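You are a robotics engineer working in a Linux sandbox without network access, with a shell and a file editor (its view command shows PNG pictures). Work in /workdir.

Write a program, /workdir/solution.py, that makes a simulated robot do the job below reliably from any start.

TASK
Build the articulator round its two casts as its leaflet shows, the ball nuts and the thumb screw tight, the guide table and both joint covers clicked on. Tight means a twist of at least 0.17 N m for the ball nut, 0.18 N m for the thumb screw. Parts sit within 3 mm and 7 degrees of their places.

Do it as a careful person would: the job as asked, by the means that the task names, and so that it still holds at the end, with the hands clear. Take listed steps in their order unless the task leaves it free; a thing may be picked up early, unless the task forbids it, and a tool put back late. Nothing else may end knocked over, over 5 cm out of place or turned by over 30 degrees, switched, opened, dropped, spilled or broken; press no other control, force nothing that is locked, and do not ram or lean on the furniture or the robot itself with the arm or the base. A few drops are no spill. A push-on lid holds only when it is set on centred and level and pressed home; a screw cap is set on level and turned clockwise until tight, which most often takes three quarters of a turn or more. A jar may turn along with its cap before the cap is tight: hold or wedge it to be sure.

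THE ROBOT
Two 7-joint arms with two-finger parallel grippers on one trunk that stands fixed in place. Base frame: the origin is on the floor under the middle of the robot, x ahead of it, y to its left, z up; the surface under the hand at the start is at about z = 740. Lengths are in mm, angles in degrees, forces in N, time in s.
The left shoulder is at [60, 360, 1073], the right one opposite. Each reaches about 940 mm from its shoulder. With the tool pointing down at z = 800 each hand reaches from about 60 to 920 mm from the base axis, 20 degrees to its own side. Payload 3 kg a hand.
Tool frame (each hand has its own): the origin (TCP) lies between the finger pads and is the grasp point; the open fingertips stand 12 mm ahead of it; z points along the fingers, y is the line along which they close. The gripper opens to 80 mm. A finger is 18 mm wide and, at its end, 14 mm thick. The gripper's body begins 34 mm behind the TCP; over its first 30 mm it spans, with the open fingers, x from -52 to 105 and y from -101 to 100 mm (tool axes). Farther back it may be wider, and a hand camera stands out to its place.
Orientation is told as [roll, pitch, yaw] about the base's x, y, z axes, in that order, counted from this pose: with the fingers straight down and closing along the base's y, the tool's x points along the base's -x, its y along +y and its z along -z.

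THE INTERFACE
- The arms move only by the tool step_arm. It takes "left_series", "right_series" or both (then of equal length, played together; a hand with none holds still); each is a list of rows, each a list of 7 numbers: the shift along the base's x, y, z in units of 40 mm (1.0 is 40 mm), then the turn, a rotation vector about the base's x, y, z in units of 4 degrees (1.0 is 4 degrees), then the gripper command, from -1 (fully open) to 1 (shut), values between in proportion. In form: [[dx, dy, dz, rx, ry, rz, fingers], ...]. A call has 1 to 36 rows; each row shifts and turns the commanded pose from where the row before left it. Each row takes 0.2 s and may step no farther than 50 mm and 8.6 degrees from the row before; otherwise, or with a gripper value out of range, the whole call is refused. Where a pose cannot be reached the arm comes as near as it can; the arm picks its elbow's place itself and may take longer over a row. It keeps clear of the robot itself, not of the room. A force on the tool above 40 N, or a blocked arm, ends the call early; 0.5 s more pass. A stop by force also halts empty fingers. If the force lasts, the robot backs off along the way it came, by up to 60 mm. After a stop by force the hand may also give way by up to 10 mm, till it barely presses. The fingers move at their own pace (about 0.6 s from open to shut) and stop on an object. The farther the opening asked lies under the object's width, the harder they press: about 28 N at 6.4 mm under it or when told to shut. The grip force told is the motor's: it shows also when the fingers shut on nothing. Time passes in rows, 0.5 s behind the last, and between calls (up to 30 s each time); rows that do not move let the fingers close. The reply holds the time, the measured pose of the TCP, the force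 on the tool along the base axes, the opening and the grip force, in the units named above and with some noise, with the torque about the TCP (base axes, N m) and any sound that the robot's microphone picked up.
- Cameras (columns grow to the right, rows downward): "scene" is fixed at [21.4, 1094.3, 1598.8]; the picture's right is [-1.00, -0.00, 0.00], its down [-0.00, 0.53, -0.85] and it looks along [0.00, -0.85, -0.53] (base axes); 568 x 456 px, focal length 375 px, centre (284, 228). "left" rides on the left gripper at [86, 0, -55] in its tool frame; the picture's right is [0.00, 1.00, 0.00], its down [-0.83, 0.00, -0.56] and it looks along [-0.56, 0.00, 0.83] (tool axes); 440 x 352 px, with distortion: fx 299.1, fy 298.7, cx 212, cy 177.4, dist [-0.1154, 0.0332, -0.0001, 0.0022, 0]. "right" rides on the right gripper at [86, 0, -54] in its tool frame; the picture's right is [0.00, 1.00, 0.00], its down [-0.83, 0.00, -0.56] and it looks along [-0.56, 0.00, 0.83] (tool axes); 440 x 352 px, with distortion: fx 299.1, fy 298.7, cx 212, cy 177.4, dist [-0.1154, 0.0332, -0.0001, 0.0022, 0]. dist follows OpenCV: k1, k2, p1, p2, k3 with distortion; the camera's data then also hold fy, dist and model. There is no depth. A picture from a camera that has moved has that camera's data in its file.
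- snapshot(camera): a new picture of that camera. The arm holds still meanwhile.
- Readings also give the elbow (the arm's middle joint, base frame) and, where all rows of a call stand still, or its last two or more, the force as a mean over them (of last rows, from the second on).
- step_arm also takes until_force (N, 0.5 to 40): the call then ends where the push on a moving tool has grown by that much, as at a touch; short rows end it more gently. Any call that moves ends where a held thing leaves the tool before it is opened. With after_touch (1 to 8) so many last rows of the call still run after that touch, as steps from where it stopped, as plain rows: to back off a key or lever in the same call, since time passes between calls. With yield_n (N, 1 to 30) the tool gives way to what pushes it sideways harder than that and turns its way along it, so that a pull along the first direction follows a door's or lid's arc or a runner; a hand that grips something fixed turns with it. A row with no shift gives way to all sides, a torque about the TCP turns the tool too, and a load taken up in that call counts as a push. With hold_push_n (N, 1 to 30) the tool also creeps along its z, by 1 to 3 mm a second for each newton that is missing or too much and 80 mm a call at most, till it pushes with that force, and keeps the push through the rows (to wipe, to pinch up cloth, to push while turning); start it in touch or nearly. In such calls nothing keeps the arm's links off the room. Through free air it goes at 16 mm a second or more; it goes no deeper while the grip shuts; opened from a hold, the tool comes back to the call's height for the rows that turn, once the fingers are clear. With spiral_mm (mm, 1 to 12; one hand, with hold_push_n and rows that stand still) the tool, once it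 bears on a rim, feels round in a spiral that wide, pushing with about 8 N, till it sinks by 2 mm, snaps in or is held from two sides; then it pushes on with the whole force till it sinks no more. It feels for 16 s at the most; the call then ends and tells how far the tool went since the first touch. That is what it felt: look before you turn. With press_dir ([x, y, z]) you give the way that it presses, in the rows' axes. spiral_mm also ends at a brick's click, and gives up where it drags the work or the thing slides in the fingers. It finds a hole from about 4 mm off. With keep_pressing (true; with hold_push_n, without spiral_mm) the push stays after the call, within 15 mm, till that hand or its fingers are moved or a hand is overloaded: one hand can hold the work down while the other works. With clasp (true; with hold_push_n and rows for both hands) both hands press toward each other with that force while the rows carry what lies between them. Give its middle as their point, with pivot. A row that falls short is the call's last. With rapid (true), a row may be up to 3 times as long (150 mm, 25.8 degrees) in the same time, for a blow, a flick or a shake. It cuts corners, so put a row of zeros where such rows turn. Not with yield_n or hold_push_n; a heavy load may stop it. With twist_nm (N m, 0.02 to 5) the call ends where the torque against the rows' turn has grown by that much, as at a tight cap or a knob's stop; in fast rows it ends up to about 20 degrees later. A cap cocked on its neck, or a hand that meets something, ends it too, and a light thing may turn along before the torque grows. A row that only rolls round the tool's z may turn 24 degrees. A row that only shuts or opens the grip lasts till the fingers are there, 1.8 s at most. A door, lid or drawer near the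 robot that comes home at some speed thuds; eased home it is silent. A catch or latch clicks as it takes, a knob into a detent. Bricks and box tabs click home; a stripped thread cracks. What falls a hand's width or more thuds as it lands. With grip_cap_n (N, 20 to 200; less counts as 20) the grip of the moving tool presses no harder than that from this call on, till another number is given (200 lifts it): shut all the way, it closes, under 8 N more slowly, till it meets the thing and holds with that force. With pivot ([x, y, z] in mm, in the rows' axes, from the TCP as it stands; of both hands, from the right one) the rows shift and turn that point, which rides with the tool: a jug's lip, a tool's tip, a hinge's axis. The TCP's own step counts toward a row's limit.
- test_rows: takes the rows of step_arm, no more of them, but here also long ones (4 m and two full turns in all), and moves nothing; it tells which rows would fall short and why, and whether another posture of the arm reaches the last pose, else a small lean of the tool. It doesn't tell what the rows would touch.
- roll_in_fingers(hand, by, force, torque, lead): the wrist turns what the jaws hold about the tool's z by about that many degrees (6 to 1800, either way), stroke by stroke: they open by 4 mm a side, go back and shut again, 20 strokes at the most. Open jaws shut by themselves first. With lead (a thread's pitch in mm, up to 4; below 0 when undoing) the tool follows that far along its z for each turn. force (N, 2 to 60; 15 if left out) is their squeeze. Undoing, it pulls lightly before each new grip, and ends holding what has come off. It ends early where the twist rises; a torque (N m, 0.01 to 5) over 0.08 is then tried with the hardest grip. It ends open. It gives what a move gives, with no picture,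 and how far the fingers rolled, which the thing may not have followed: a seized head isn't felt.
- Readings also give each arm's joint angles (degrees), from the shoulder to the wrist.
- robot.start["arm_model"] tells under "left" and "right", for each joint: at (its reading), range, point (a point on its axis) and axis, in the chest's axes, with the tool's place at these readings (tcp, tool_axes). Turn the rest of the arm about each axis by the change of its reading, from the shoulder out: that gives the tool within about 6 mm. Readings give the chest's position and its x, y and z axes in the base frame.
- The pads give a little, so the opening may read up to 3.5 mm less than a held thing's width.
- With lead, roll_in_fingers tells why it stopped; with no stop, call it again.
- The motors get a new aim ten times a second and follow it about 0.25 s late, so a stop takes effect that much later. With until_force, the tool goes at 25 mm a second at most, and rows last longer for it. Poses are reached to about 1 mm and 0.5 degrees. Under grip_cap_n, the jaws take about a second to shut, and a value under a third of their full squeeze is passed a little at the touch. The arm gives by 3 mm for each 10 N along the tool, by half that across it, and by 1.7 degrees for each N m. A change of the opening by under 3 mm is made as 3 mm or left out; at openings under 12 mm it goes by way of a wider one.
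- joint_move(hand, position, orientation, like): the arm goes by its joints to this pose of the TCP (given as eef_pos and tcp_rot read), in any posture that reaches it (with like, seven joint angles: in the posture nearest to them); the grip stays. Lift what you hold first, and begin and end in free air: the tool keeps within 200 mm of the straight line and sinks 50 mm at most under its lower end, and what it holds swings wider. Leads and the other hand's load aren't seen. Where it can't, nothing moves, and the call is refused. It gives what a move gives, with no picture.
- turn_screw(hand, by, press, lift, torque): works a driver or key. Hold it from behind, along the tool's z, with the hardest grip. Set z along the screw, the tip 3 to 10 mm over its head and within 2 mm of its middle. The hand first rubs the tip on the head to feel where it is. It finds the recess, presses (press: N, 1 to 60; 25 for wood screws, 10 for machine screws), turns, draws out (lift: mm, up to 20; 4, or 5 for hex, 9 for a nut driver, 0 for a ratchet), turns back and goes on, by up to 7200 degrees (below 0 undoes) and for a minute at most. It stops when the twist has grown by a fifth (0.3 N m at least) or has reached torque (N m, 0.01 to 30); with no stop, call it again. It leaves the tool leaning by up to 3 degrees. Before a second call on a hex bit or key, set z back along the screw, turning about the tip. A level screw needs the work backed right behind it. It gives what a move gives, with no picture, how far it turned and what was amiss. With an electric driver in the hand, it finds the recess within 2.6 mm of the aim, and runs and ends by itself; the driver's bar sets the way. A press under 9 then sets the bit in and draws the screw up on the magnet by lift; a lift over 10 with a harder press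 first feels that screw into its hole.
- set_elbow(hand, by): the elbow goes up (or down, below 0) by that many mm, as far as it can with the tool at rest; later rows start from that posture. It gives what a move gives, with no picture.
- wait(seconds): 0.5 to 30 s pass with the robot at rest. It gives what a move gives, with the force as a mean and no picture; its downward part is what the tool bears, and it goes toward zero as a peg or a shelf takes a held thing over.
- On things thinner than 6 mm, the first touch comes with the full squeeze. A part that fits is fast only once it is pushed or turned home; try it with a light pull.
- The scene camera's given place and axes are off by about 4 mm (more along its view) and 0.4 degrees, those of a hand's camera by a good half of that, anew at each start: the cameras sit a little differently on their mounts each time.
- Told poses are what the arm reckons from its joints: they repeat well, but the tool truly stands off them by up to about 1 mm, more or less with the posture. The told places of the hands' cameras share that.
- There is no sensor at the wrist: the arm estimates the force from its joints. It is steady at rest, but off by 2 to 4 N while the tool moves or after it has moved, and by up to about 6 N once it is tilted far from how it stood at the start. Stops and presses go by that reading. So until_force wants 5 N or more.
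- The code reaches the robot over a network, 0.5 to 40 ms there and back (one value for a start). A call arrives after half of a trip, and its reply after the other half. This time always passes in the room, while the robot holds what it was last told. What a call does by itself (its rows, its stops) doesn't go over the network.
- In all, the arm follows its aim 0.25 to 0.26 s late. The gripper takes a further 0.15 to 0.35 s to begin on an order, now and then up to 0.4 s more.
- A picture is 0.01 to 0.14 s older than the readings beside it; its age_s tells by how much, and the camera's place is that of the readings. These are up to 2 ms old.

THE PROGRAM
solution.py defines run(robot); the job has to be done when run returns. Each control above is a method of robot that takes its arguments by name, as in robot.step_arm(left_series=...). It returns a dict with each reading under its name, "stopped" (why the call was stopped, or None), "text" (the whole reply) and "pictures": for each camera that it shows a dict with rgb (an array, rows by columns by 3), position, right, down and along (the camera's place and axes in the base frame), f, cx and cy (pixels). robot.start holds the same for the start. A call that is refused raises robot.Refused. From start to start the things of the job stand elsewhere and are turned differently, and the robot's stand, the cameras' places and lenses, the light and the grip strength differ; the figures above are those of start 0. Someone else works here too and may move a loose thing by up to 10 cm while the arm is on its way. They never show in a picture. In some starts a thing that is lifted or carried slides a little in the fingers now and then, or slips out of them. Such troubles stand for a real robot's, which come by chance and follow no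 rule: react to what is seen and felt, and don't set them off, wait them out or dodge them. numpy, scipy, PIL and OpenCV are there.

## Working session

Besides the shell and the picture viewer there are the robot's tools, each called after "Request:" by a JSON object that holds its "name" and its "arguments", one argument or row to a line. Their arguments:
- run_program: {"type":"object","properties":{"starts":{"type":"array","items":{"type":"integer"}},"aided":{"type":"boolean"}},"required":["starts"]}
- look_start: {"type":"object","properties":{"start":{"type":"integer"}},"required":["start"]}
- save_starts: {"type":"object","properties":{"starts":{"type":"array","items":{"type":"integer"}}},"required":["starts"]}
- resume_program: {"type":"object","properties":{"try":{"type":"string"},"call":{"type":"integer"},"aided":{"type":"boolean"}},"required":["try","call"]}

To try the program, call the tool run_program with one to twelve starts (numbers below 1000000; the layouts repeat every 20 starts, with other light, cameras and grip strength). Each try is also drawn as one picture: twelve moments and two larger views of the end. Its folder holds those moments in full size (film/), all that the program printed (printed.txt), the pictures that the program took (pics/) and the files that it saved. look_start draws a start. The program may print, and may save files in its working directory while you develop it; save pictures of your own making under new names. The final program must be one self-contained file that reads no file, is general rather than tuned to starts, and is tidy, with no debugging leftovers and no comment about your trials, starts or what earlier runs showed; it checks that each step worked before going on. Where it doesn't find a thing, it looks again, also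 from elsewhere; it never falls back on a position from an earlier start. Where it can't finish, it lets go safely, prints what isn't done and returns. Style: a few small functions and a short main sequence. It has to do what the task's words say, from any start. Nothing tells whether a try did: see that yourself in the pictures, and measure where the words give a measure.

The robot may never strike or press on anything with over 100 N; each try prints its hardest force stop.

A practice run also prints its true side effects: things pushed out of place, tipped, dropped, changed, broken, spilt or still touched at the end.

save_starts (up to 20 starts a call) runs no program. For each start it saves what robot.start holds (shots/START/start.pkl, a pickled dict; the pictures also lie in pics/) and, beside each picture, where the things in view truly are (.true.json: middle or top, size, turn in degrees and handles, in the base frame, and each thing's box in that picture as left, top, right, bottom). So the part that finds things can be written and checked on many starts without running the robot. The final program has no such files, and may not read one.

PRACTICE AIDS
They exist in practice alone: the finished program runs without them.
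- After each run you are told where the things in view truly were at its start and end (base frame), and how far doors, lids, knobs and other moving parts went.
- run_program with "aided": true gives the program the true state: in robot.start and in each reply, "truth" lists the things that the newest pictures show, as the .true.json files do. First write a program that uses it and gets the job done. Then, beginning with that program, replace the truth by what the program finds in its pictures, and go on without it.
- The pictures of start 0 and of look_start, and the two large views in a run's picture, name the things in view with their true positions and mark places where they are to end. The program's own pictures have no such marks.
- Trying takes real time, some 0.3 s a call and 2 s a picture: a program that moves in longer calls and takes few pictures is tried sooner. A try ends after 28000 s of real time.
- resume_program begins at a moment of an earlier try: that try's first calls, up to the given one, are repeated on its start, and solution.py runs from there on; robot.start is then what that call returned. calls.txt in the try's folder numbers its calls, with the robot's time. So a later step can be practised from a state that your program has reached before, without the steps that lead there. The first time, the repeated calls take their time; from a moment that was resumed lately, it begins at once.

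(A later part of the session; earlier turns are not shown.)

View /workdir/v/a.png

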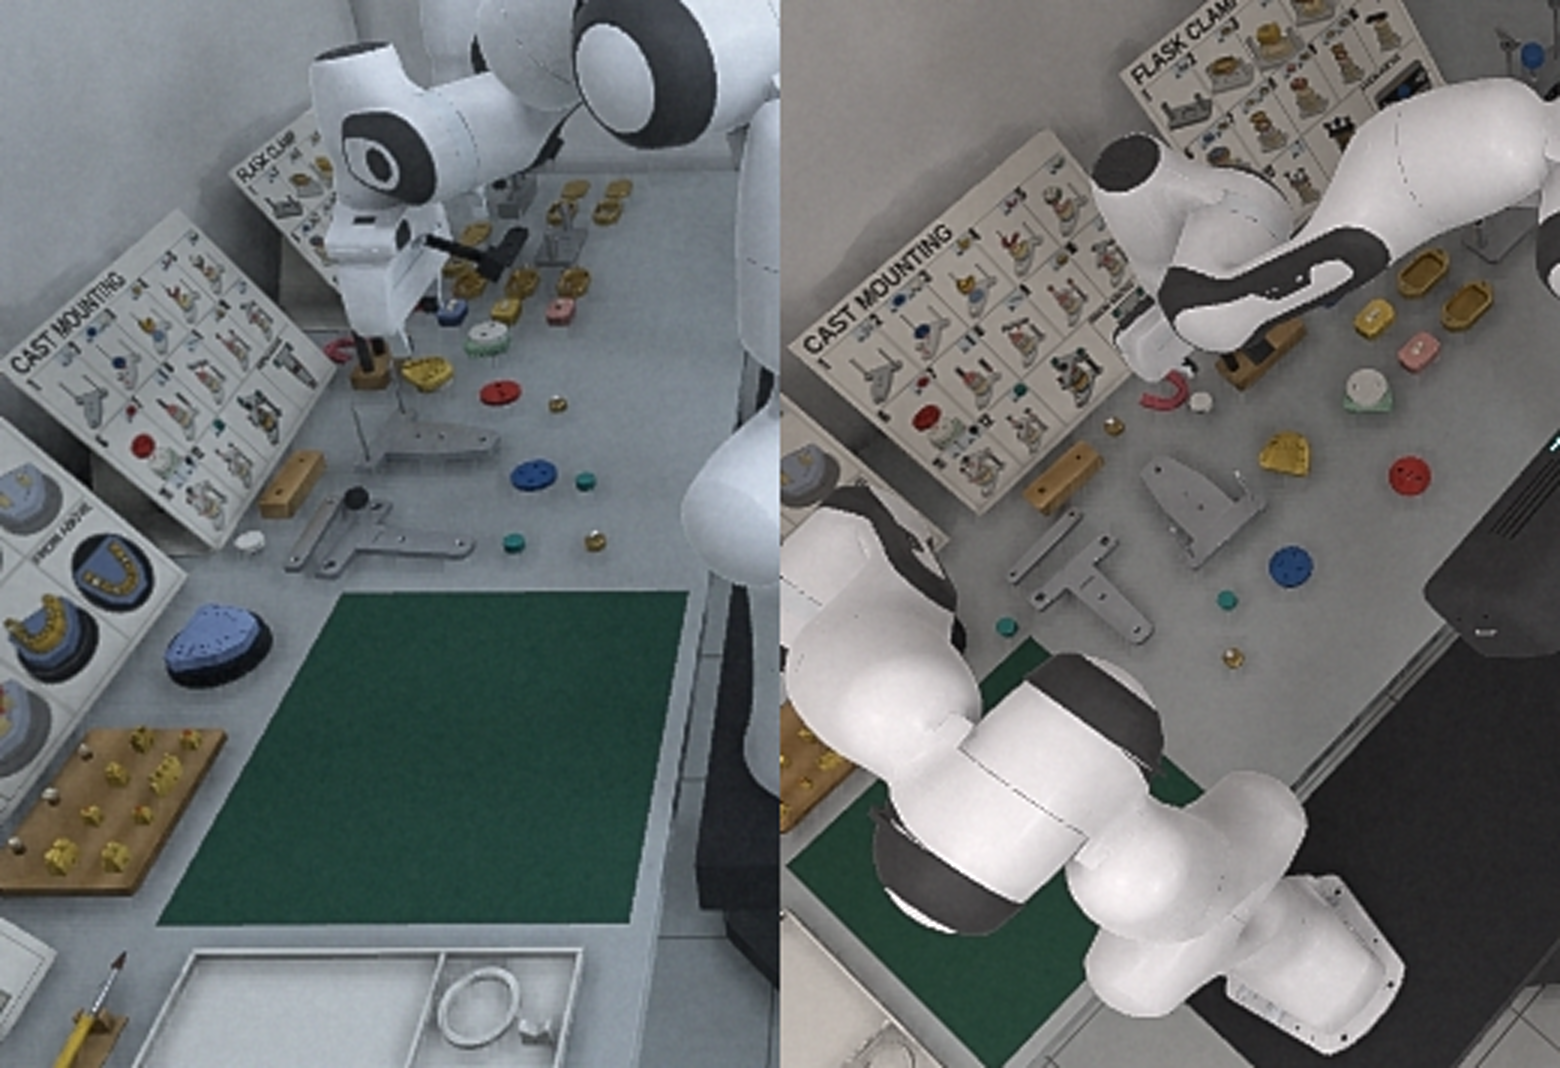

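View /workdir/v/b.png

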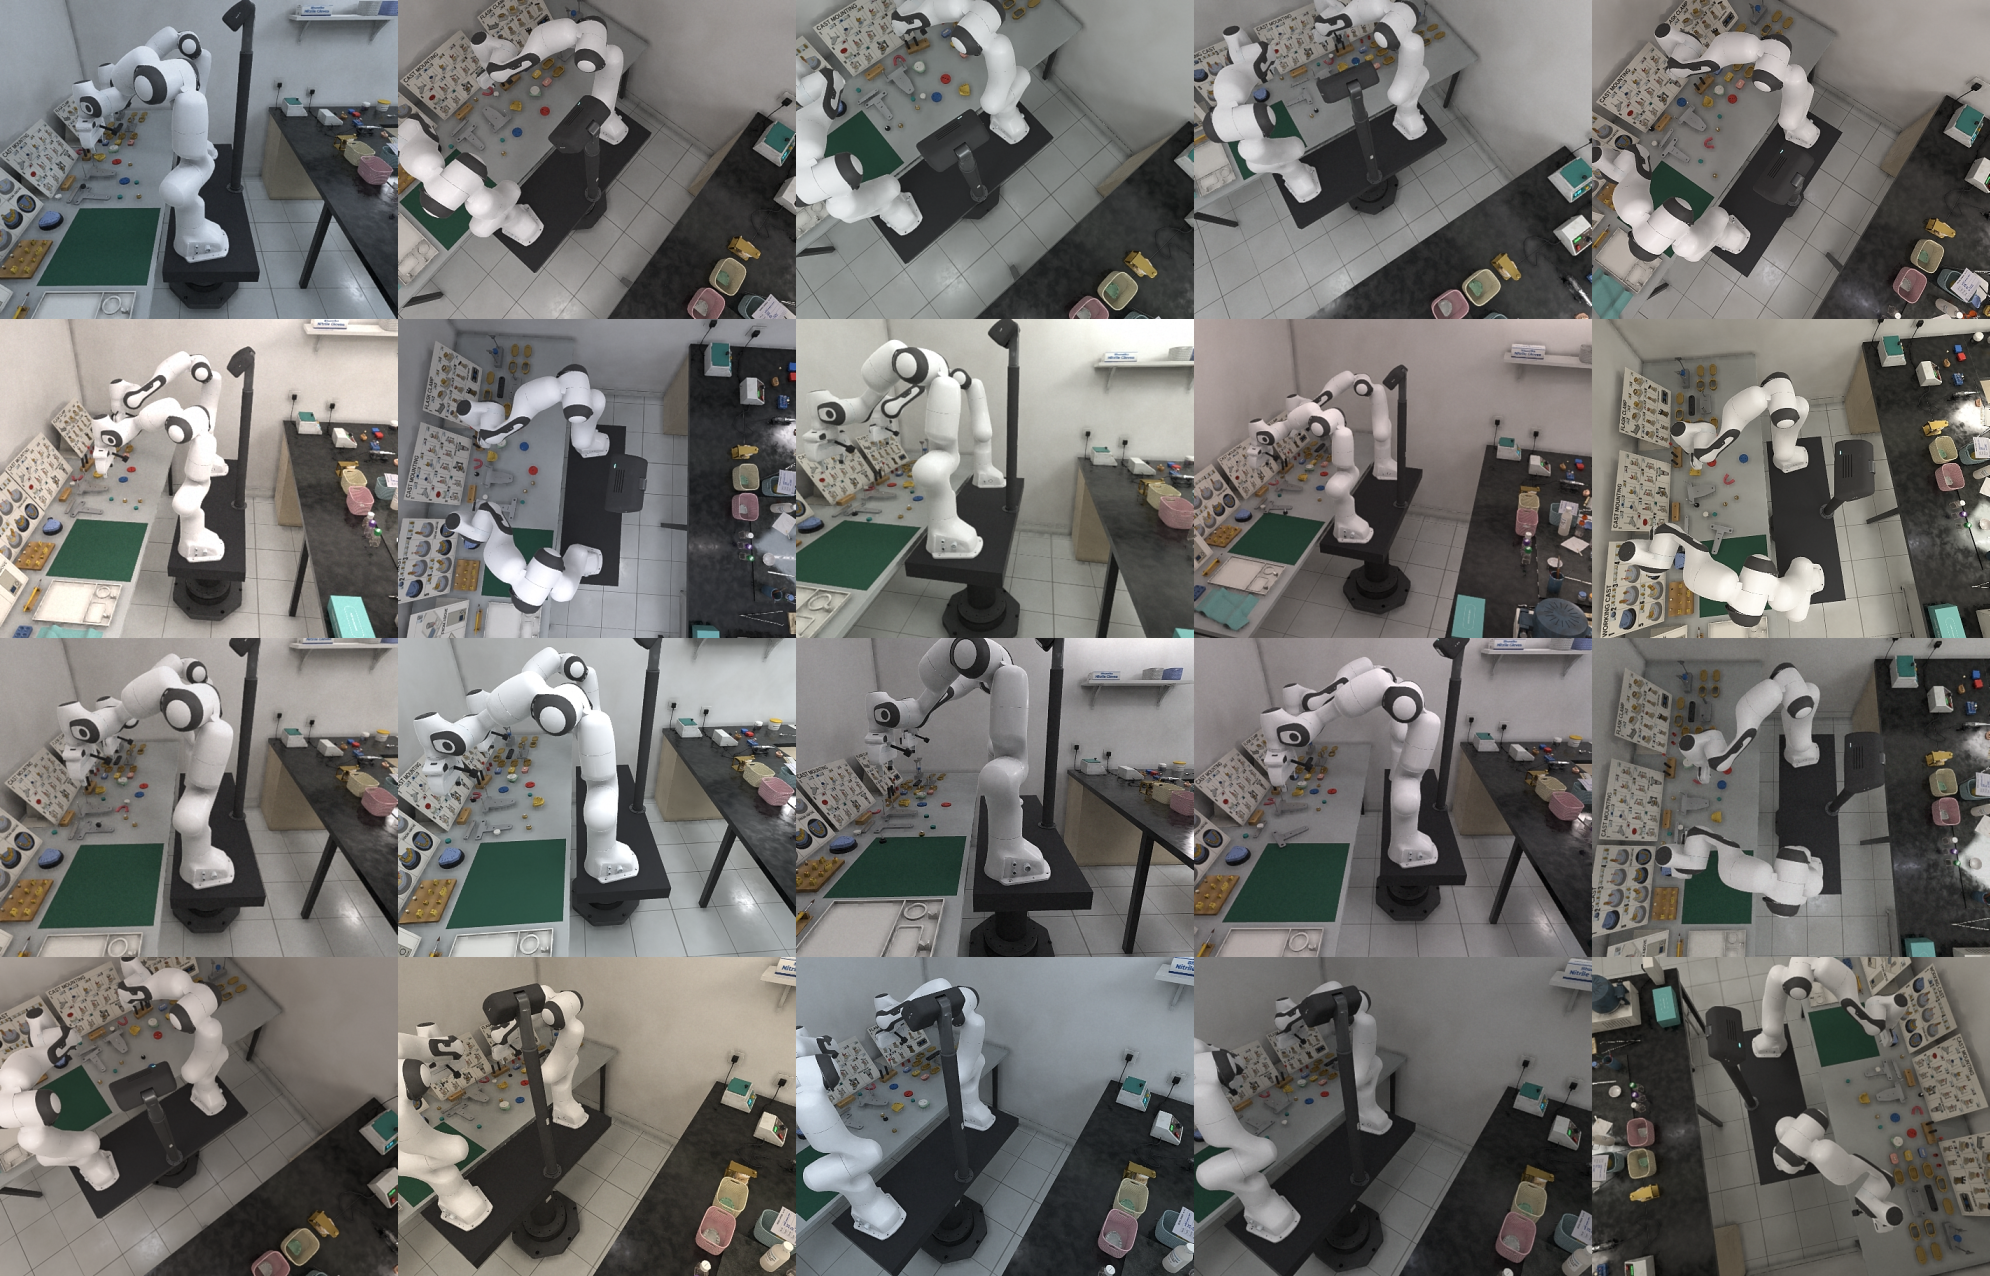

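```bash
cd /workdir; mkdir -p dev; cat > dev/xlib.py <<'E'
import numpy as np, cv2, pickle, time
from scipy.spatial.transform import Rotation as Rot
R0=np.diag([-1.,1,-1])
def Rof(rpy): return Rot.from_euler('xyz',rpy,degrees=True).as_matrix()@R0
def rpyof(R): return Rot.from_matrix(R@R0).as_euler('xyz',degrees=True)
class X:
    def __init__(s,robot):
        s.r=robot; s.last=robot.start; s.g={'left':-1,'right':-1}; s.pics=[]
    def pose(s,h): return np.array(s.last[h+'_eef_pos']),Rof(s.last[h+'_tcp_rot'])
    def go(s,h,p,R=None,g=None,step=45,rstep=8,**kw):
        if g is not None: s.g[h]=g
        p0,Ra=s.pose(h)
        if R is None: R=Ra
        d=np.array(p,float)-p0; w=np.degrees(Rot.from_matrix(R@Ra.T).as_rotvec())
        n=int(max(1,np.ceil(np.linalg.norm(d)/step),np.ceil(np.linalg.norm(w)/rstep)))
        rows=[[*(d/n/40),*(w/n/4),s.g[h]]]*n
        while rows:
            s.last=s.r.step_arm(**{h+'_series':[list(map(float,r)) for r in rows[:36]]},**kw); rows=rows[36:]
            if s.last['stopped']: print('STOP',s.last['stopped']); break
        p1,R1=s.pose(h)
        e=np.linalg.norm(p1-p)
        if e>2: print('short',h,np.round(p),p1)
        return s.last
    def snap(s,h,tag=''):
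        r=s.r.snapshot(camera=h); pic=r['pictures'][h]; pic['tag']=tag; pic['hand']=h
        if h!='scene': pic['pose']=s.pose(h)
        pic['truth']=r.get('truth')
        s.pics.append(pic); return pic
    def cam_at(s,h,target,dist,rpy):
        R=Rof(rpy); along=R@np.array([-0.5625,0,0.8268]); c=np.array(target)-dist*along
        return s.go(h,c-R@np.array([86,0,-55.]),R)
    def save(s,name='pics.pkl'): pickle.dump(s.pics,open(name,'wb'))
E
cat dev/xlib.py > solution.py; cat >> solution.py <<'E'
def run(robot):
    x=X(robot)
    r=x.go('left',[480,300,1040]); print(r['text']); print(list(r.keys()), list(r['pictures'].keys()))
    for y in (-260,-130,0):
        r=x.go('right',[680,y,1020],Rof([0,-15,0])); print(r['text'])
        x.snap('right')
    x.go('right',[600,-130,1050],Rof([0,-25,0])); x.snap('right')
    r=robot.snapshot(camera='right'); print(r['text'], list(r.keys()))
    x.save()
E
```

```text
(no output)
```

Request:
{"name": "run_program", "arguments": {
  "starts": [0],
  "aided": true
}}

```text
start 0: the program ran to its end; ended at 8 s after 10 calls; force stops 0; side effects: none; picture: runs/003_start0/film.png
truly, at the start (base frame, mm): lower articulator frame middle [580.0, -136.0, 791.0], turned -94.0 degrees; articulator pillar middle [725.0, -296.0, 799.0], turned -88.0 degrees; articulator pillar middle [727.0, -345.0, 799.0], turned -88.0 degrees; articulator crossbar middle [670.0, 45.0, 745.0], turned -90.0 degrees; lower mounting plate middle [435.0, -67.0, 747.0], turned -177.0 degrees; mounted lower cast middle [638.0, -301.0, 757.0], turned -43.0 degrees; wax bite record middle [806.0, -395.0, 744.0], turned 76.0 degrees; mounted upper cast middle [580.0, -400.0, 759.0], turned -100.0 degrees; upper mounting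 plate middle [531.0, -266.0, 745.0], turned -64.0 degrees; upper articulator frame middle [552.0, 65.0, 745.0], turned -98.0 degrees; incisal pin middle [727.0, -394.0, 804.0], turned -88.0 degrees; ball nut middle [330.0, 67.0, 752.0], turned -117.0 degrees; ball nut middle [440.0, -232.0, 752.0], turned 10.0 degrees; incisal guide table middle [732.0, 74.0, 749.0], turned 179.0 degrees; thumb screw middle [638.0, -19.0, 750.0], turned -21.0 degrees; joint cover middle [365.0, -50.0, 747.0], turned 88.0 degrees
truly, at the end (base frame, mm): lower articulator frame middle [580.0, -136.0, 791.0], turned -94.0 degrees; articulator pillar middle [725.0, -296.0, 799.0], turned -88.0 degrees; articulator pillar middle [727.0, -345.0, 799.0], turned -88.0 degrees; articulator crossbar middle [670.0, 45.0, 745.0], turned -90.0 degrees; lower mounting plate middle [435.0, -67.0, 747.0], turned -177.0 degrees; mounted lower cast middle [638.0, -301.0, 757.0], turned -43.0 degrees; wax bite record middle [806.0, -395.0, 744.0], turned 76.0 degrees; mounted upper cast middle [580.0, -400.0, 759.0], turned -100.0 degrees; upper mounting plate middle [531.0, -266.0, 745.0], turned -64.0 degrees; upper articulator frame middle [552.0, 65.0, 745.0], turned -98.0 degrees; incisal pin middle [727.0, -394.0, 804.0], turned -88.0 degrees; ball nut middle [330.0, 67.0, 752.0], turned -117.0 degrees; ball nut middle [440.0, -232.0, 752.0], turned 10.0 degrees; incisal guide table middle [732.0, 74.0, 749.0], turned 179.0 degrees; thumb screw middle [638.0, -19.0, 750.0], turned -21.0 degrees; joint cover middle [365.0, -50.0, 747.0], turned 88.0 degrees
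ip_width', 'right_gripper_force', 'right_joint angles', 'right_elbow', "left joints allow a turn about the tool's z of", 'chest position', 'chest axes', 'truth', 'pictures'] []
time: 4.0
left_eef_pos: [480.2, 299.0, 1040.5]
left_tcp_rot: [0.0, 0.0, -0.1]
left_ft_force: [0.4, 1.3, 0.5]
left_torque: [-0.18, 0.05, 0.1]
left_grip_width: 80.0
left_gripper_force: 0.1
left_joint angles: [16.8, -19.3, -8.2, 143.9, -3.3, 55.3, 10.8]
left_elbow: [36.9, 378.9, 1398.0]
right_eef_pos: [679.4, -259.3, 1020.9]
right_tcp_rot: [-0.2, -14.6, -0.2]
right_ft_force: [-0.4, 0.6, -0.7]
right_torque: [0.14, -0.16, 0.01]
right_grip_width: 80.0
right_gripper_force: 0.0
right_joint angles: [4.2, 10.3, 5.6, 117.5, -5.9, 38.1, 14.0]
right_elbow: [196.0, -341.9, 1369.2]
right joints allow a turn about the tool's z of: [110.0, -230.0]
chest position: [-0.4, -0.1, 1073.1]
chest axes: [[1.0, 0.0001, 0.0003], [-0.0001, 1.0, 0.0001], [-0.0003, -0.0001, 1.0]]
time: 5.2
left_eef_pos: [480.1, 299.5, 1040.4]
left_tcp_rot: [0.0, 0.1, -0.1]
left_ft_force: [-0.3, 1.8, -1.4]
left_torque: [-0.15, -0.15, 0.0]
left_grip_width: 80.0
left_gripper_force: 0.1
left_joint angles: [16.7, -19.4, -8.2, 143.9, -3.3, 55.4, 10.8]
left_elbow: [36.9, 378.9, 1398.0]
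right_eef_pos: [680.5, -129.5, 1019.5]
right_tcp_rot: [0.2, -15.4, 0.2]
right_ft_force: [0.1, -0.2, -1.2]
right_torque: [0.15, 0.06, 0.17]
right_grip_width: 80.0
right_gripper_force: 0.0
right_joint angles: [13.2, 15.9, 8.5, 109.8, -11.7, 40.5, 28.8]
right_elbow: [217.9, -310.1, 1355.1]
right joints allow a turn about the tool's z of: [90.0, -260.0]
chest position: [0.0, 0.2, 1073.1]
chest axes: [[1.0, 0.0002, 0.0], [-0.0002, 1.0, -0.0001], [0.0, 0.0001, 1.0]]
time: 6.3
left_eef_pos: [480.1, 298.8, 1040.5]
left_tcp_rot: [0.0, 0.0, -0.1]
left_ft_force: [0.8, -0.1, -2.0]
left_torque: [0.09, 0.01, 0.03]
left_grip_width: 80.0
left_gripper_force: 0.1
left_joint angles: [16.7, -19.4, -8.2, 143.9, -3.3, 55.4, 10.8]
left_elbow: [36.9, 378.9, 1398.0]
right_eef_pos: [680.7, -0.9, 1020.9]
right_tcp_rot: [-0.2, -15.1, -0.1]
right_ft_force: [1.3, -0.8, -1.5]
right_torque: [0.21, 0.28, 0.02]
right_grip_width: 80.0
right_gripper_force: 0.1
right_joint angles: [23.3, 26.1, 9.7, 93.8, -16.4, 48.6, 41.2]
right_elbow: [249.0, -264.1, 1321.1]
right joints allow a turn about the tool's z of: [80.0, -270.0]
chest position: [-0.1, -0.1, 1073.1]
chest axes: [[1.0, 0.0, -0.0001], [0.0, 1.0, 0.0001], [0.0001, -0.0001, 1.0]]
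taken ['stopped', 'text', 'taken', 'truth', 'pictures']
```

```bash
cd /workdir; ls -R runs/003_start0; cat runs/003_start0/calls.txt; head -30 runs/003_start0/printed.txt | tail -14; cat > dev/sheet.py <<'E'
import sys,pickle,cv2,numpy as np
def sheet(ims,out,cols=2,f=2,rot=True,labels=None):
    o=[]
    for k,i in enumerate(ims):
        i=np.ascontiguousarray(i[::-1,::-1] if rot else i)
        i=cv2.resize(i,None,fx=f,fy=f,interpolation=cv2.INTER_CUBIC if f>=1 else cv2.INTER_AREA)
        if labels: cv2.putText(i,str(labels[k]),(5,18),0,0.6,(0,255,255),2)
        o.append(i)
    while len(o)%cols: o.append(o[0]*0)
    cv2.imwrite(out,np.vstack([np.hstack(o[i:i+cols]) for i in range(0,len(o),cols)]))
if __name__=='__main__':
    P=pickle.load(open(sys.argv[1],'rb'))
    idx=eval('list('+sys.argv[2]+')')
    sheet([P[i]['rgb'][...,::-1] for i in idx],'v/a.png',int(sys.argv[3]),float(sys.argv[4]),labels=[f"{i} {P[i].get('tag','')}" for i in idx])
E
python3 dev/sheet.py $(find runs/003_start0 -name pics.pkl) "range(4)" 2 2
```

```text
runs/003_start0:
calls.txt
film
film.png
pics
pics.pkl
printed.txt
solution.py

runs/003_start0/film:
00_0s.png
01_0s.png
02_0s.png
03_5s.png
04_5s.png
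05_5s.png
06_5s.png
07_5s.png
08_5s.png
09_8s.png
10_8s.png
11_8s.png

runs/003_start0/pics:
000_left.json
000_left.png
000_right.json
000_right.png
000_scene.json
000_scene.png
003_right.json
003_right.png
006_right.json
006_right.png
008_right.json
008_right.png
010_right.json
010_right.png
011_right.json
011_right.png
1 2.5 s step_arm
2 4.0 s step_arm
3 4.0 s snapshot
4 5.2 s step_arm
5 5.2 s snapshot
6 6.3 s step_arm
7 6.3 s snapshot
8 8.0 s step_arm
9 8.0 s snapshot
10 8.0 s snapshot
right_elbow: [75.0, -357.0, 1399.1]
left joints allow a turn about the tool's z of: [260.0, -110.0]
chest position: [-0.1, -0.0, 1073.1]
chest axes: [[1.0, 0.0, 0.0], [0.0, 1.0, 0.0], [0.0, 0.0, 1.0]]
['stopped', 'text', 'time', 'left_eef_pos', 'left_tcp_rot', 'left_ft_force', 'left_torque', 'left_grip_width', 'left_gripper_force', 'left_joint angles', 'left_elbow', 'right_eef_pos', 'right_tcp_rot', 'right_ft_force', 'right_torque', 'right_grip_width', 'right_gripper_force', 'right_joint angles', 'right_elbow', "left joints allow a turn about the tool's z of", 'chest position', 'chest axes', 'truth', 'pictures'] []
time: 4.0
left_eef_pos: [480.2, 299.0, 1040.5]
left_tcp_rot: [0.0, 0.0, -0.1]
left_ft_force: [0.4, 1.3, 0.5]
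left_torque: [-0.18, 0.05, 0.1]
left_grip_width: 80.0
left_gripper_force: 0.1
left_joint angles: [16.8, -19.3, -8.2, 143.9, -3.3, 55.3, 10.8]
left_elbow: [36.9, 378.9, 1398.0]
```

View /workdir/v/a.png

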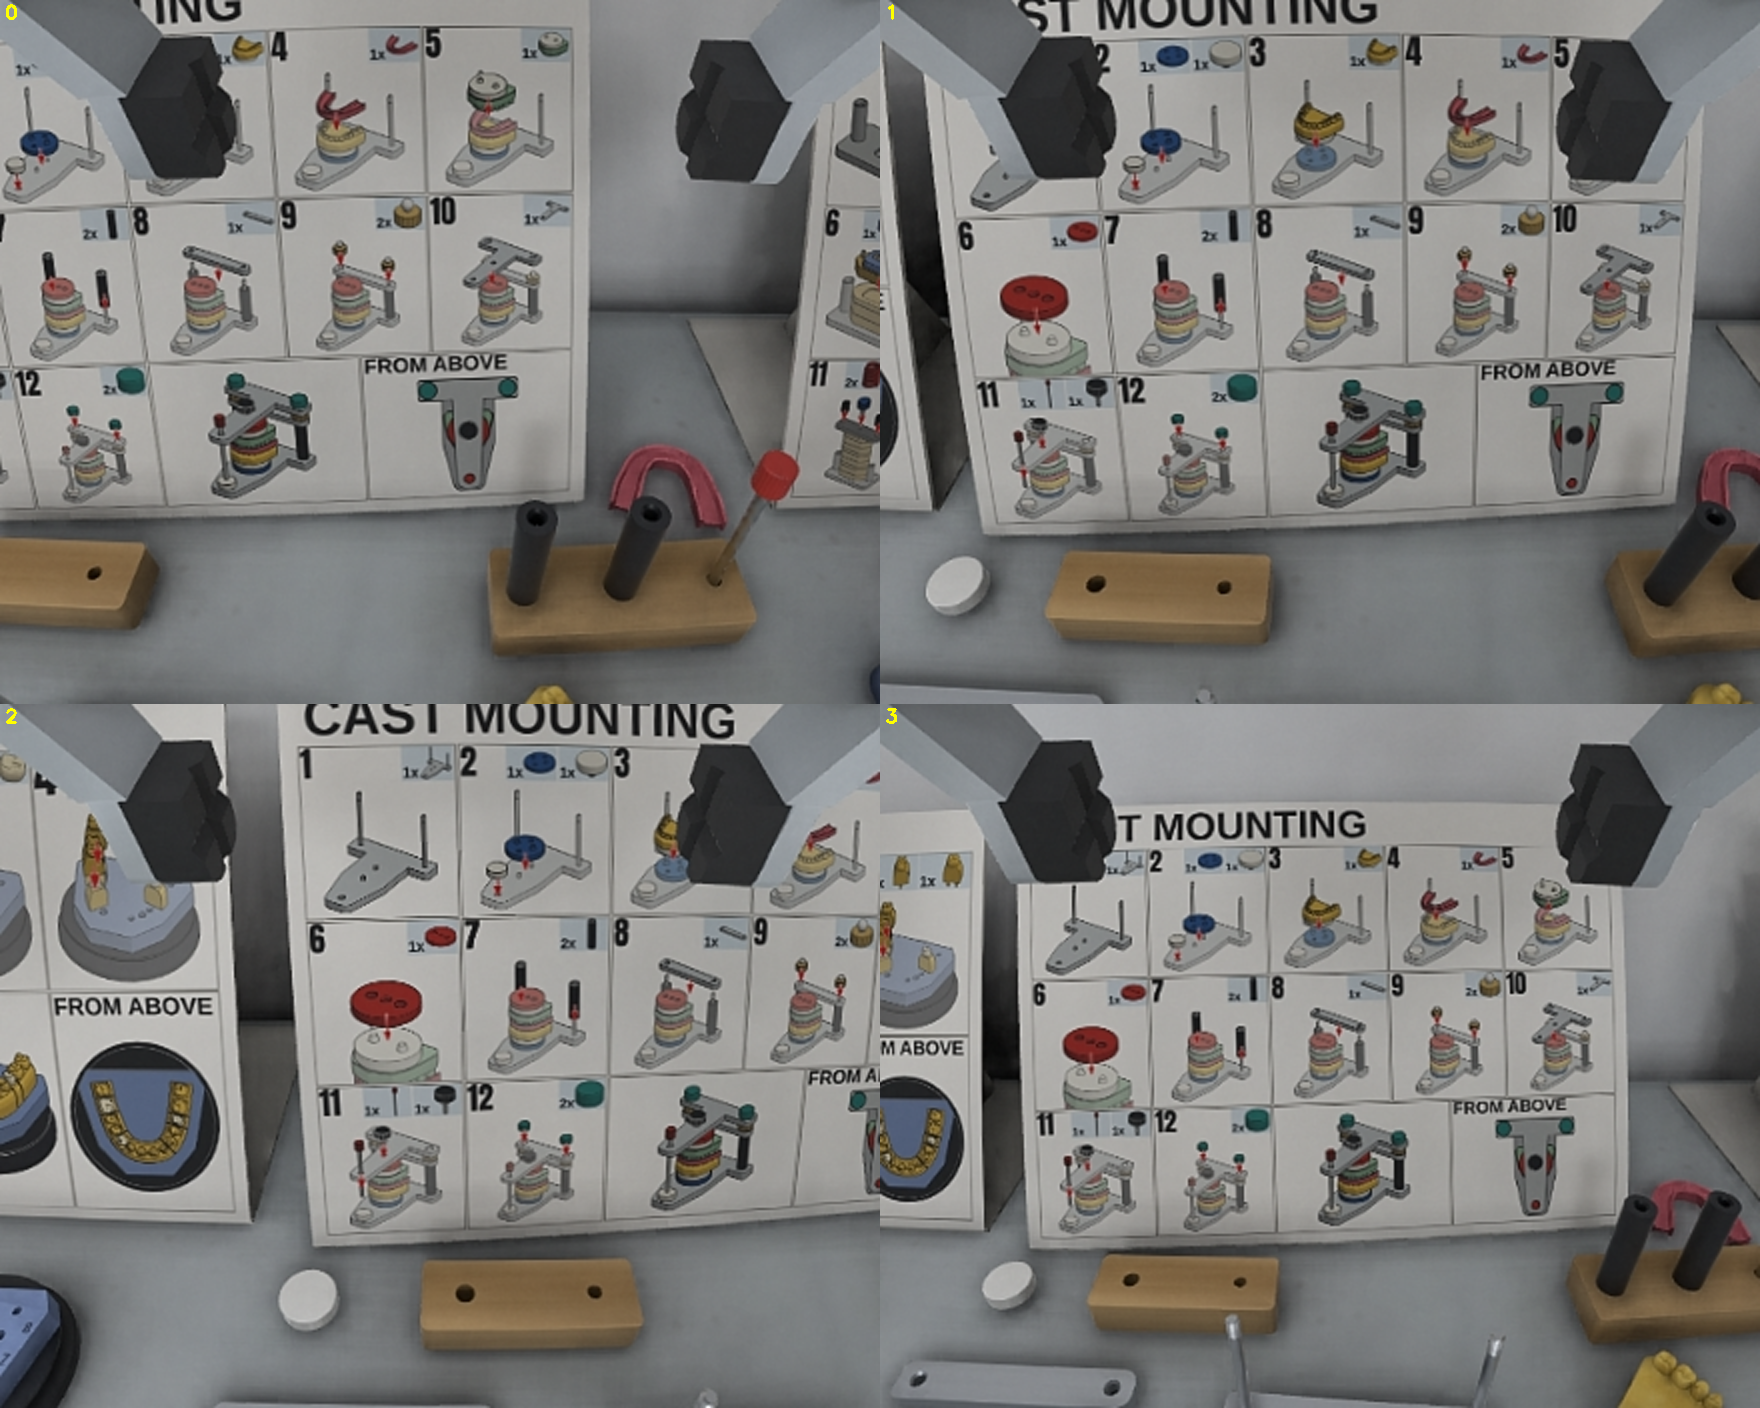

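```bash
cd /workdir; cat > dev/geo.py <<'E'
import numpy as np,cv2,pickle
def KD(p): return np.array([[p['f'],0,p['cx']],[0,p.get('fy',p['f']),p['cy']],[0,0,1.]]),np.array(p.get('dist',np.zeros(5)),float)
def axes(p):
    A=np.array([p['right'],p['down'],p['along']],float); u,s,v=np.linalg.svd(A); return u@v
def proj(p,X):
    K,D=KD(p); q=(np.atleast_2d(X)-p['position'])@axes(p).T
    return cv2.projectPoints(q.astype(float),np.zeros(3),np.zeros(3),K,D)[0][:,0]
def ray(p,uv):
    K,D=KD(p); n=cv2.undistortPoints(np.array(uv,float).reshape(-1,1,2),K,D)[:,0]
    d=np.c_[n,np.ones(len(n))]@axes(p); return d/np.linalg.norm(d,axis=1)[:,None]
def tri(obs):
    A=0;b=0
    for p,uv in obs:
        d=ray(p,uv)[0]; M=np.eye(3)-np.outer(d,d); A=A+M; b=b+M@p['position']
    return np.linalg.solve(A,b)
def onz(p,uv,z):
    d=ray(p,uv); return p['position']+d*((z-p['position'][2])/d[:,2])[:,None]
def plane_view(p,o,ex,ey,half,res):
    hx,hy=(half,half) if np.isscalar(half) else half
    a=np.arange(-hx,hx+1e-6,res);b=np.arange(-hy,hy+1e-6,res)
    A,B=np.meshgrid(a,b)
    X=np.array(o)+A[...,None]*np.array(ex)-B[...,None]*np.array(ey)
    uv=proj(p,X.reshape(-1,3)).reshape(*A.shape,2).astype(np.float32)
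    return cv2.remap(np.ascontiguousarray(p['rgb'][...,::-1]),uv[...,0],uv[...,1],cv2.INTER_CUBIC)
E
python3 -c "
import sys;sys.path.insert(0,'dev')
from geo import *
P=pickle.load(open('runs/003_start0/pics.pkl','rb'))
def u(x,y): return (439-(x%880)/2,351-(y%704)/2)
print(tri([(P[1],u(1253,211)),(P[2],u(749,917)),(P[3],u(1271,978))]))
print(tri([(P[1],u(993,524)),(P[2],u(327,1236)),(P[3],u(1040,1239))]))
print(tri([(P[2],u(297,746)),(P[3],u(1025,851))]))
print(tri([(P[0],u(570,488)),(P[1],u(1664,495)),(P[3],u(1612,1218))]))
"
```

```text
[ 761.77123935 -101.0445573   955.45245225]
[770.53466952  70.5634678  754.65331632]
[890.85548341  74.14674594 983.77676988]
[ 799.27721795 -332.84982496  746.57718458]
```

```bash
cd /workdir; cat dev/xlib.py > solution.py; cat >> solution.py <<'E'
def run(robot):
    x=X(robot)
    print(robot.start['truth'])
    x.go('left',[400,400,1040])
    bl=np.array([772,70,754.]);tl=np.array([891,74,984.]);br=np.array([785,-333,750.])
    x.go('right',[620,0,1040],Rof([0,-20,0]))
    for row in (2,1,0):
        cols=[0.1,0.3,0.5,0.7,0.9] if row else [0.1,0.3,0.55,0.85]
        if row==1: cols=cols[::-1]
        for c in cols:
            t=bl+(tl-bl)*(row+0.5)/3+(br-bl)*c
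            if row==0 and c>0.8: continue
            x.cam_at('right',t,150 if row else 165,[0,-20 if row==2 else -10,0]); x.snap('right',f'{row} {c}')
    x.go('right',[600,-130,1040],Rof([0,0,0]))
    x.save()
E
```

```text
(no output)
```

Request:
{"name": "run_program", "arguments": {
  "starts": [0],
  "aided": true
}}

```text
start 0: the program ran to its end; ended at 20 s after 29 calls; force stops 0; side effects: none; picture: runs/004_start0/film.png
truly, at the start (base frame, mm): lower articulator frame middle [580.0, -136.0, 791.0], turned -94.0 degrees; articulator pillar middle [725.0, -296.0, 799.0], turned -88.0 degrees; articulator pillar middle [727.0, -345.0, 799.0], turned -88.0 degrees; articulator crossbar middle [670.0, 45.0, 745.0], turned -90.0 degrees; lower mounting plate middle [435.0, -67.0, 747.0], turned -177.0 degrees; mounted lower cast middle [638.0, -301.0, 757.0], turned -43.0 degrees; wax bite record middle [806.0, -395.0, 744.0], turned 76.0 degrees; mounted upper cast middle [580.0, -400.0, 759.0], turned -100.0 degrees; upper mounting plate middle [531.0, -266.0, 745.0], turned -64.0 degrees; upper articulator frame middle [552.0, 65.0, 745.0], turned -98.0 degrees; incisal pin middle [727.0, -394.0, 804.0], turned -88.0 degrees; ball nut middle [330.0, 67.0, 752.0], turned -117.0 degrees; ball nut middle [440.0, -232.0, 752.0], turned 10.0 degrees; incisal guide table middle [732.0, 74.0, 749.0], turned 179.0 degrees; thumb screw middle [638.0, -19.0, 750.0], turned -21.0 degrees; joint cover middle [365.0, -50.0, 747.0], turned 88.0 degrees
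truly, at the end (base frame, mm): lower articulator frame middle [580.0, -136.0, 791.0], turned -94.0 degrees; articulator pillar middle [725.0, -296.0, 799.0], turned -88.0 degrees; articulator pillar middle [727.0, -345.0, 799.0], turned -88.0 degrees; articulator crossbar middle [670.0, 45.0, 745.0], turned -90.0 degrees; lower mounting plate middle [435.0, -67.0, 747.0], turned -177.0 degrees; mounted lower cast middle [638.0, -301.0, 757.0], turned -43.0 degrees; wax bite record middle [806.0, -395.0, 744.0], turned 76.0 degrees; mounted upper cast middle [580.0, -400.0, 759.0], turned -100.0 degrees; upper mounting plate middle [531.0, -266.0, 745.0], turned -64.0 degrees; upper articulator frame middle [552.0, 65.0, 745.0], turned -98.0 degrees; incisal pin middle [727.0, -394.0, 804.0], turned -88.0 degrees; ball nut middle [330.0, 67.0, 752.0], turned -117.0 degrees; ball nut middle [440.0, -232.0, 752.0], turned 10.0 degrees; incisal guide table middle [732.0, 74.0, 749.0], turned 179.0 degrees; thumb screw middle [638.0, -19.0, 750.0], turned -21.0 degrees; joint cover middle [365.0, -50.0, 747.0], turned 88.0 degrees
p_z': [766.0, 832.0]}, {'name': 'articulator pillar', 'centre': [727.0, -345.0, 799.0], 'size': [18.0, 18.0, 66.0], 'yaw': -88.0, 'tilt': 0, 'foot_top_z': [766.0, 832.0]}, {'name': 'articulator crossbar', 'centre': [670.0, 45.0, 745.0], 'size': [134.0, 22.0, 10.0], 'yaw': -90.0, 'tilt': 0, 'foot_top_z': [740.0, 750.0]}, {'name': 'lower mounting plate', 'centre': [435.0, -67.0, 747.0], 'size': [58.0, 58.0, 14.0], 'yaw': -177.0, 'tilt': 0, 'foot_top_z': [740.0, 754.0]}, {'name': 'mounted lower cast', 'centre': [638.0, -301.0, 757.0], 'size': [67.0, 59.0, 34.0], 'yaw': -43.0, 'tilt': 0, 'foot_top_z': [740.0, 774.0]}, {'name': 'wax bite record', 'centre':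 [806.0, -395.0, 744.0], 'size': [70.0, 54.0, 9.0], 'yaw': 76.0, 'tilt': 0, 'foot_top_z': [740.0, 749.0]}, {'name': 'mounted upper cast', 'centre': [580.0, -400.0, 759.0], 'size': [67.0, 59.0, 38.0], 'yaw': -100.0, 'tilt': 0, 'foot_top_z': [740.0, 778.0]}, {'name': 'upper mounting plate', 'centre': [531.0, -266.0, 745.0], 'size': [58.0, 58.0, 9.0], 'yaw': -64.0, 'tilt': 0, 'foot_top_z': [740.0, 749.0]}, {'name': 'upper articulator frame', 'centre': [552.0, 65.0, 745.0], 'size': [138.0, 161.0, 10.0], 'yaw': -98.0, 'tilt': 0, 'foot_top_z': [740.0, 750.0]}, {'name': 'incisal pin', 'centre': [727.0, -394.0, 804.0], 'size': [15.0, 15.0, 120.0], 'yaw': -88.0, 'tilt': 1, 'foot_top_z': [744.0, 864.0]}, {'name': 'ball nut', 'centre': [330.0, 67.0, 752.0], 'size': [25.0, 25.0, 24.0], 'yaw': -117.0, 'tilt': 0, 'foot_top_z': [740.0, 764.0]}, {'name': 'ball nut', 'centre': [440.0, -232.0, 752.0], 'size': [25.0, 25.0, 24.0], 'yaw': 10.0, 'tilt': 0, 'foot_top_z': [740.0, 764.0]}, {'name': 'incisal guide table', 'centre': [732.0, 74.0, 749.0], 'size': [30.0, 30.0, 19.0], 'yaw': 179.0, 'tilt': 0, 'foot_top_z': [740.0, 759.0]}, {'name': 'thumb screw', 'centre': [638.0, -19.0, 750.0], 'size': [28.0, 28.0, 36.0], 'yaw': -21.0, 'tilt': 64, 'foot_top_z': [724.0, 775.0]}, {'name': 'joint cover', 'centre': [365.0, -50.0, 747.0], 'size': [25.0, 25.0, 14.0], 'yaw': 88.0, 'tilt': 0, 'foot_top_z': [740.0, 754.0]}]
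short right [ 850.   33. 1011.] [ 824.4   28.9 1014.2]
short right [ 856. -128. 1009.] [ 854.5  -60.9 1010. ]
short right [ 858. -209. 1008.] [ 855.5  -64.8 1010.5]
short right [ 861. -289. 1007.] [ 857.4  -69.6 1010.6]
short right [ 833. -291.  934.] [ 858.7  -78.8 1007.8]
short right [ 830. -210.  934.] [ 858.9  -85.9 1003.1]
short right [ 828. -130.  935.] [858.  -91.1 995.6]
short right [822.  32. 937.] [822.4 -18.8 935.9]
```

```bash
cd /workdir; python3 -c "
import sys;sys.path.insert(0,'dev')
from sheet import *
P=pickle.load(open('runs/004_start0/pics.pkl','rb'))
idx=[0,1,4,8,9,10,11,12]
sheet([P[i]['rgb'][20:300,50:390,::-1] for i in idx],'v/a.png',3,1.7,labels=idx)
"
```

```text
(no output)
```

View /workdir/v/a.png

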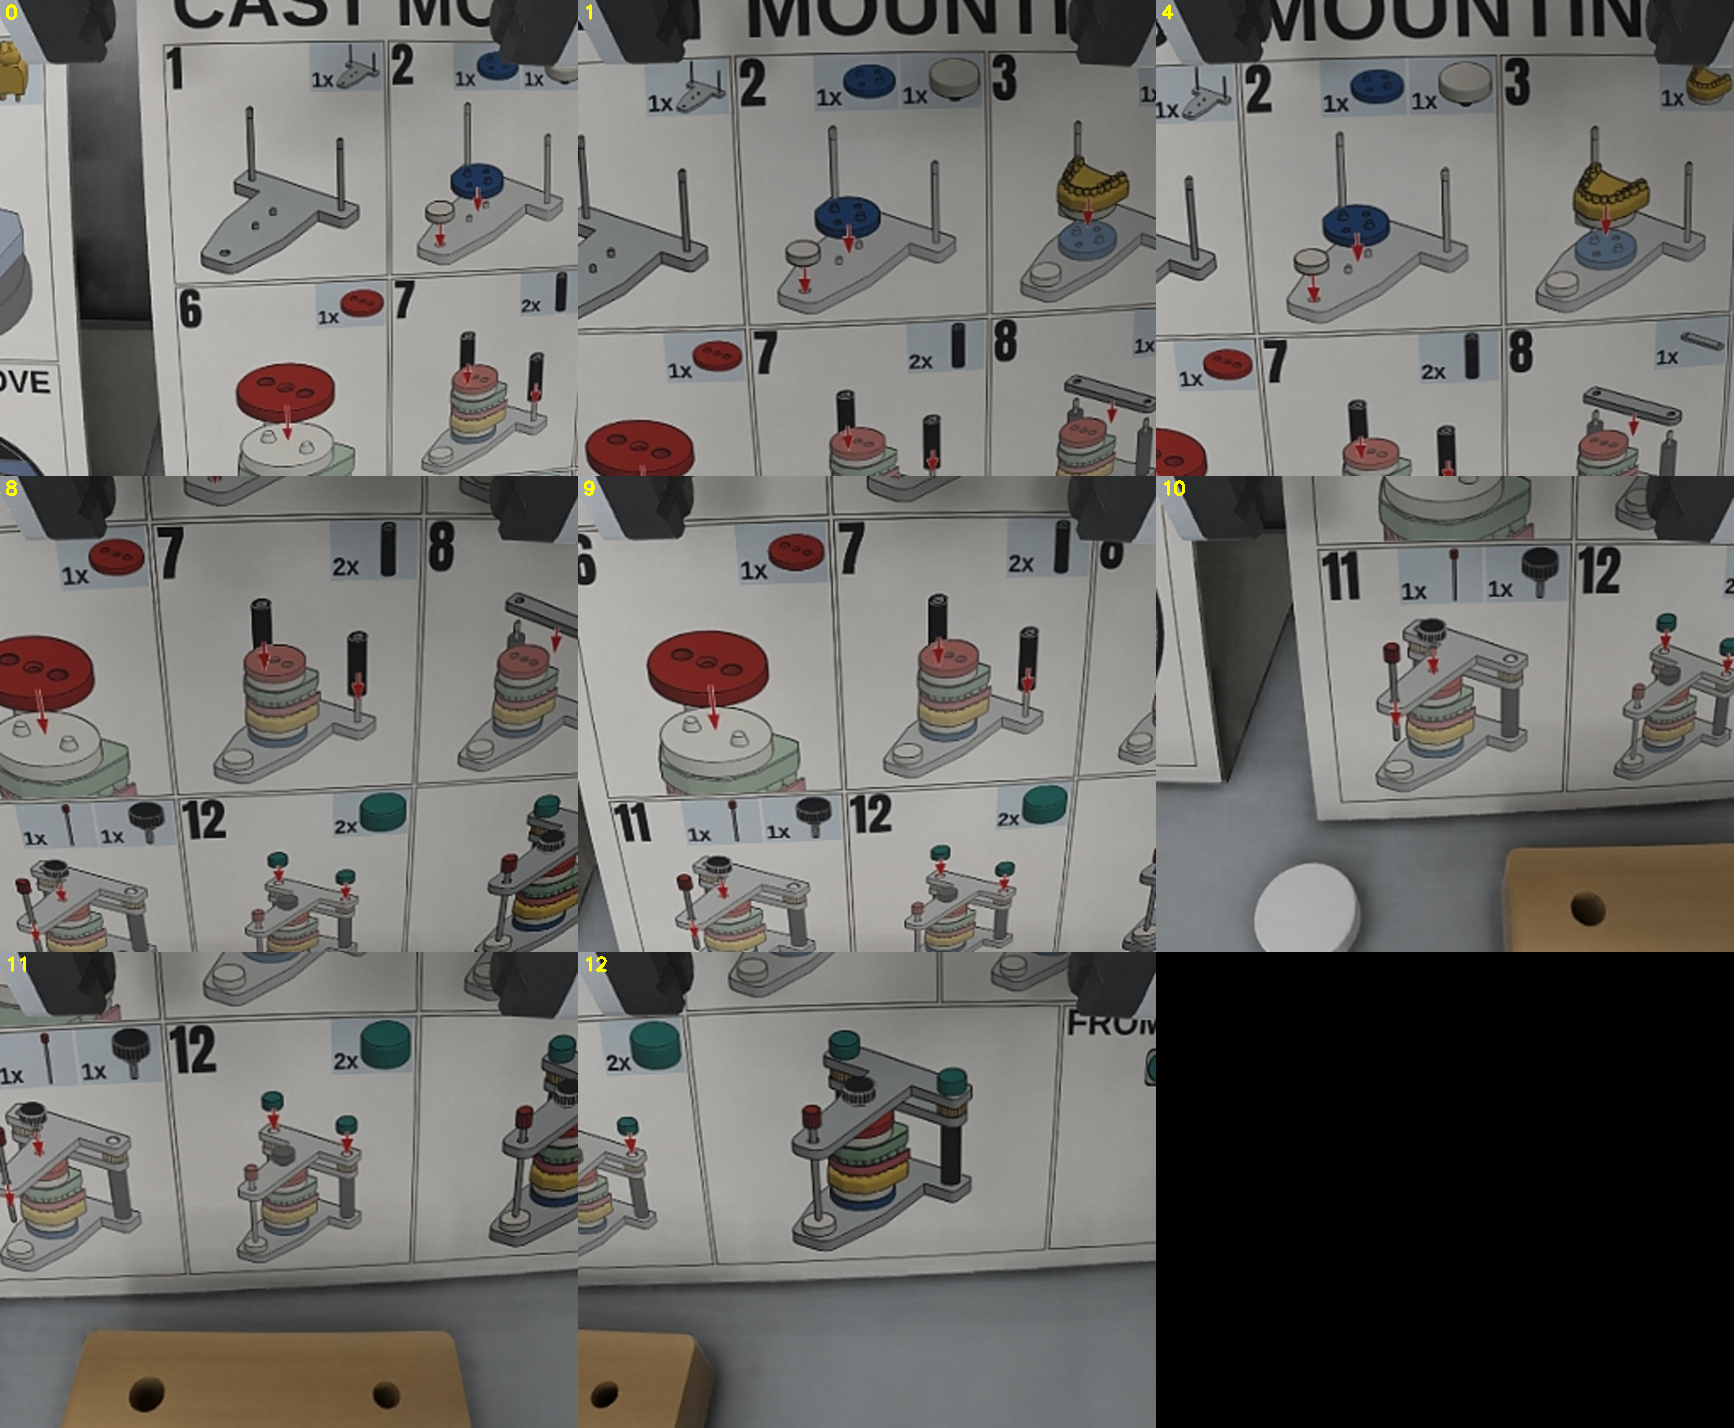

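```bash
cd /workdir; cat dev/xlib.py > solution.py; cat >> solution.py <<'E'
def run(robot):
    x=X(robot)
    T=robot.start['truth']
    T=T['things'] if isinstance(T,dict) else T
    x.go('left',[400,500,1040])
    seen=set()
    for t in T:
        c=np.array(t['centre'])
        if c[0]>475 or t['name'] in seen: continue
        seen.add(t['name'])
        for rpy in ([0,34,0],[0,0,0],[0,0,90],[0,0,180],[0,0,90],[0,0,-80]):
            x.cam_at('right',c,150 if rpy[1] else 165,rpy); x.snap('right',f"{t['name']} {rpy}")
        x.go('right',[c[0],c[1],920],Rof([0,0,0]))
    x.go('right',[500,-130,1040],Rof([0,0,0]))
    x.save()
E
```

```text
(no output)
```

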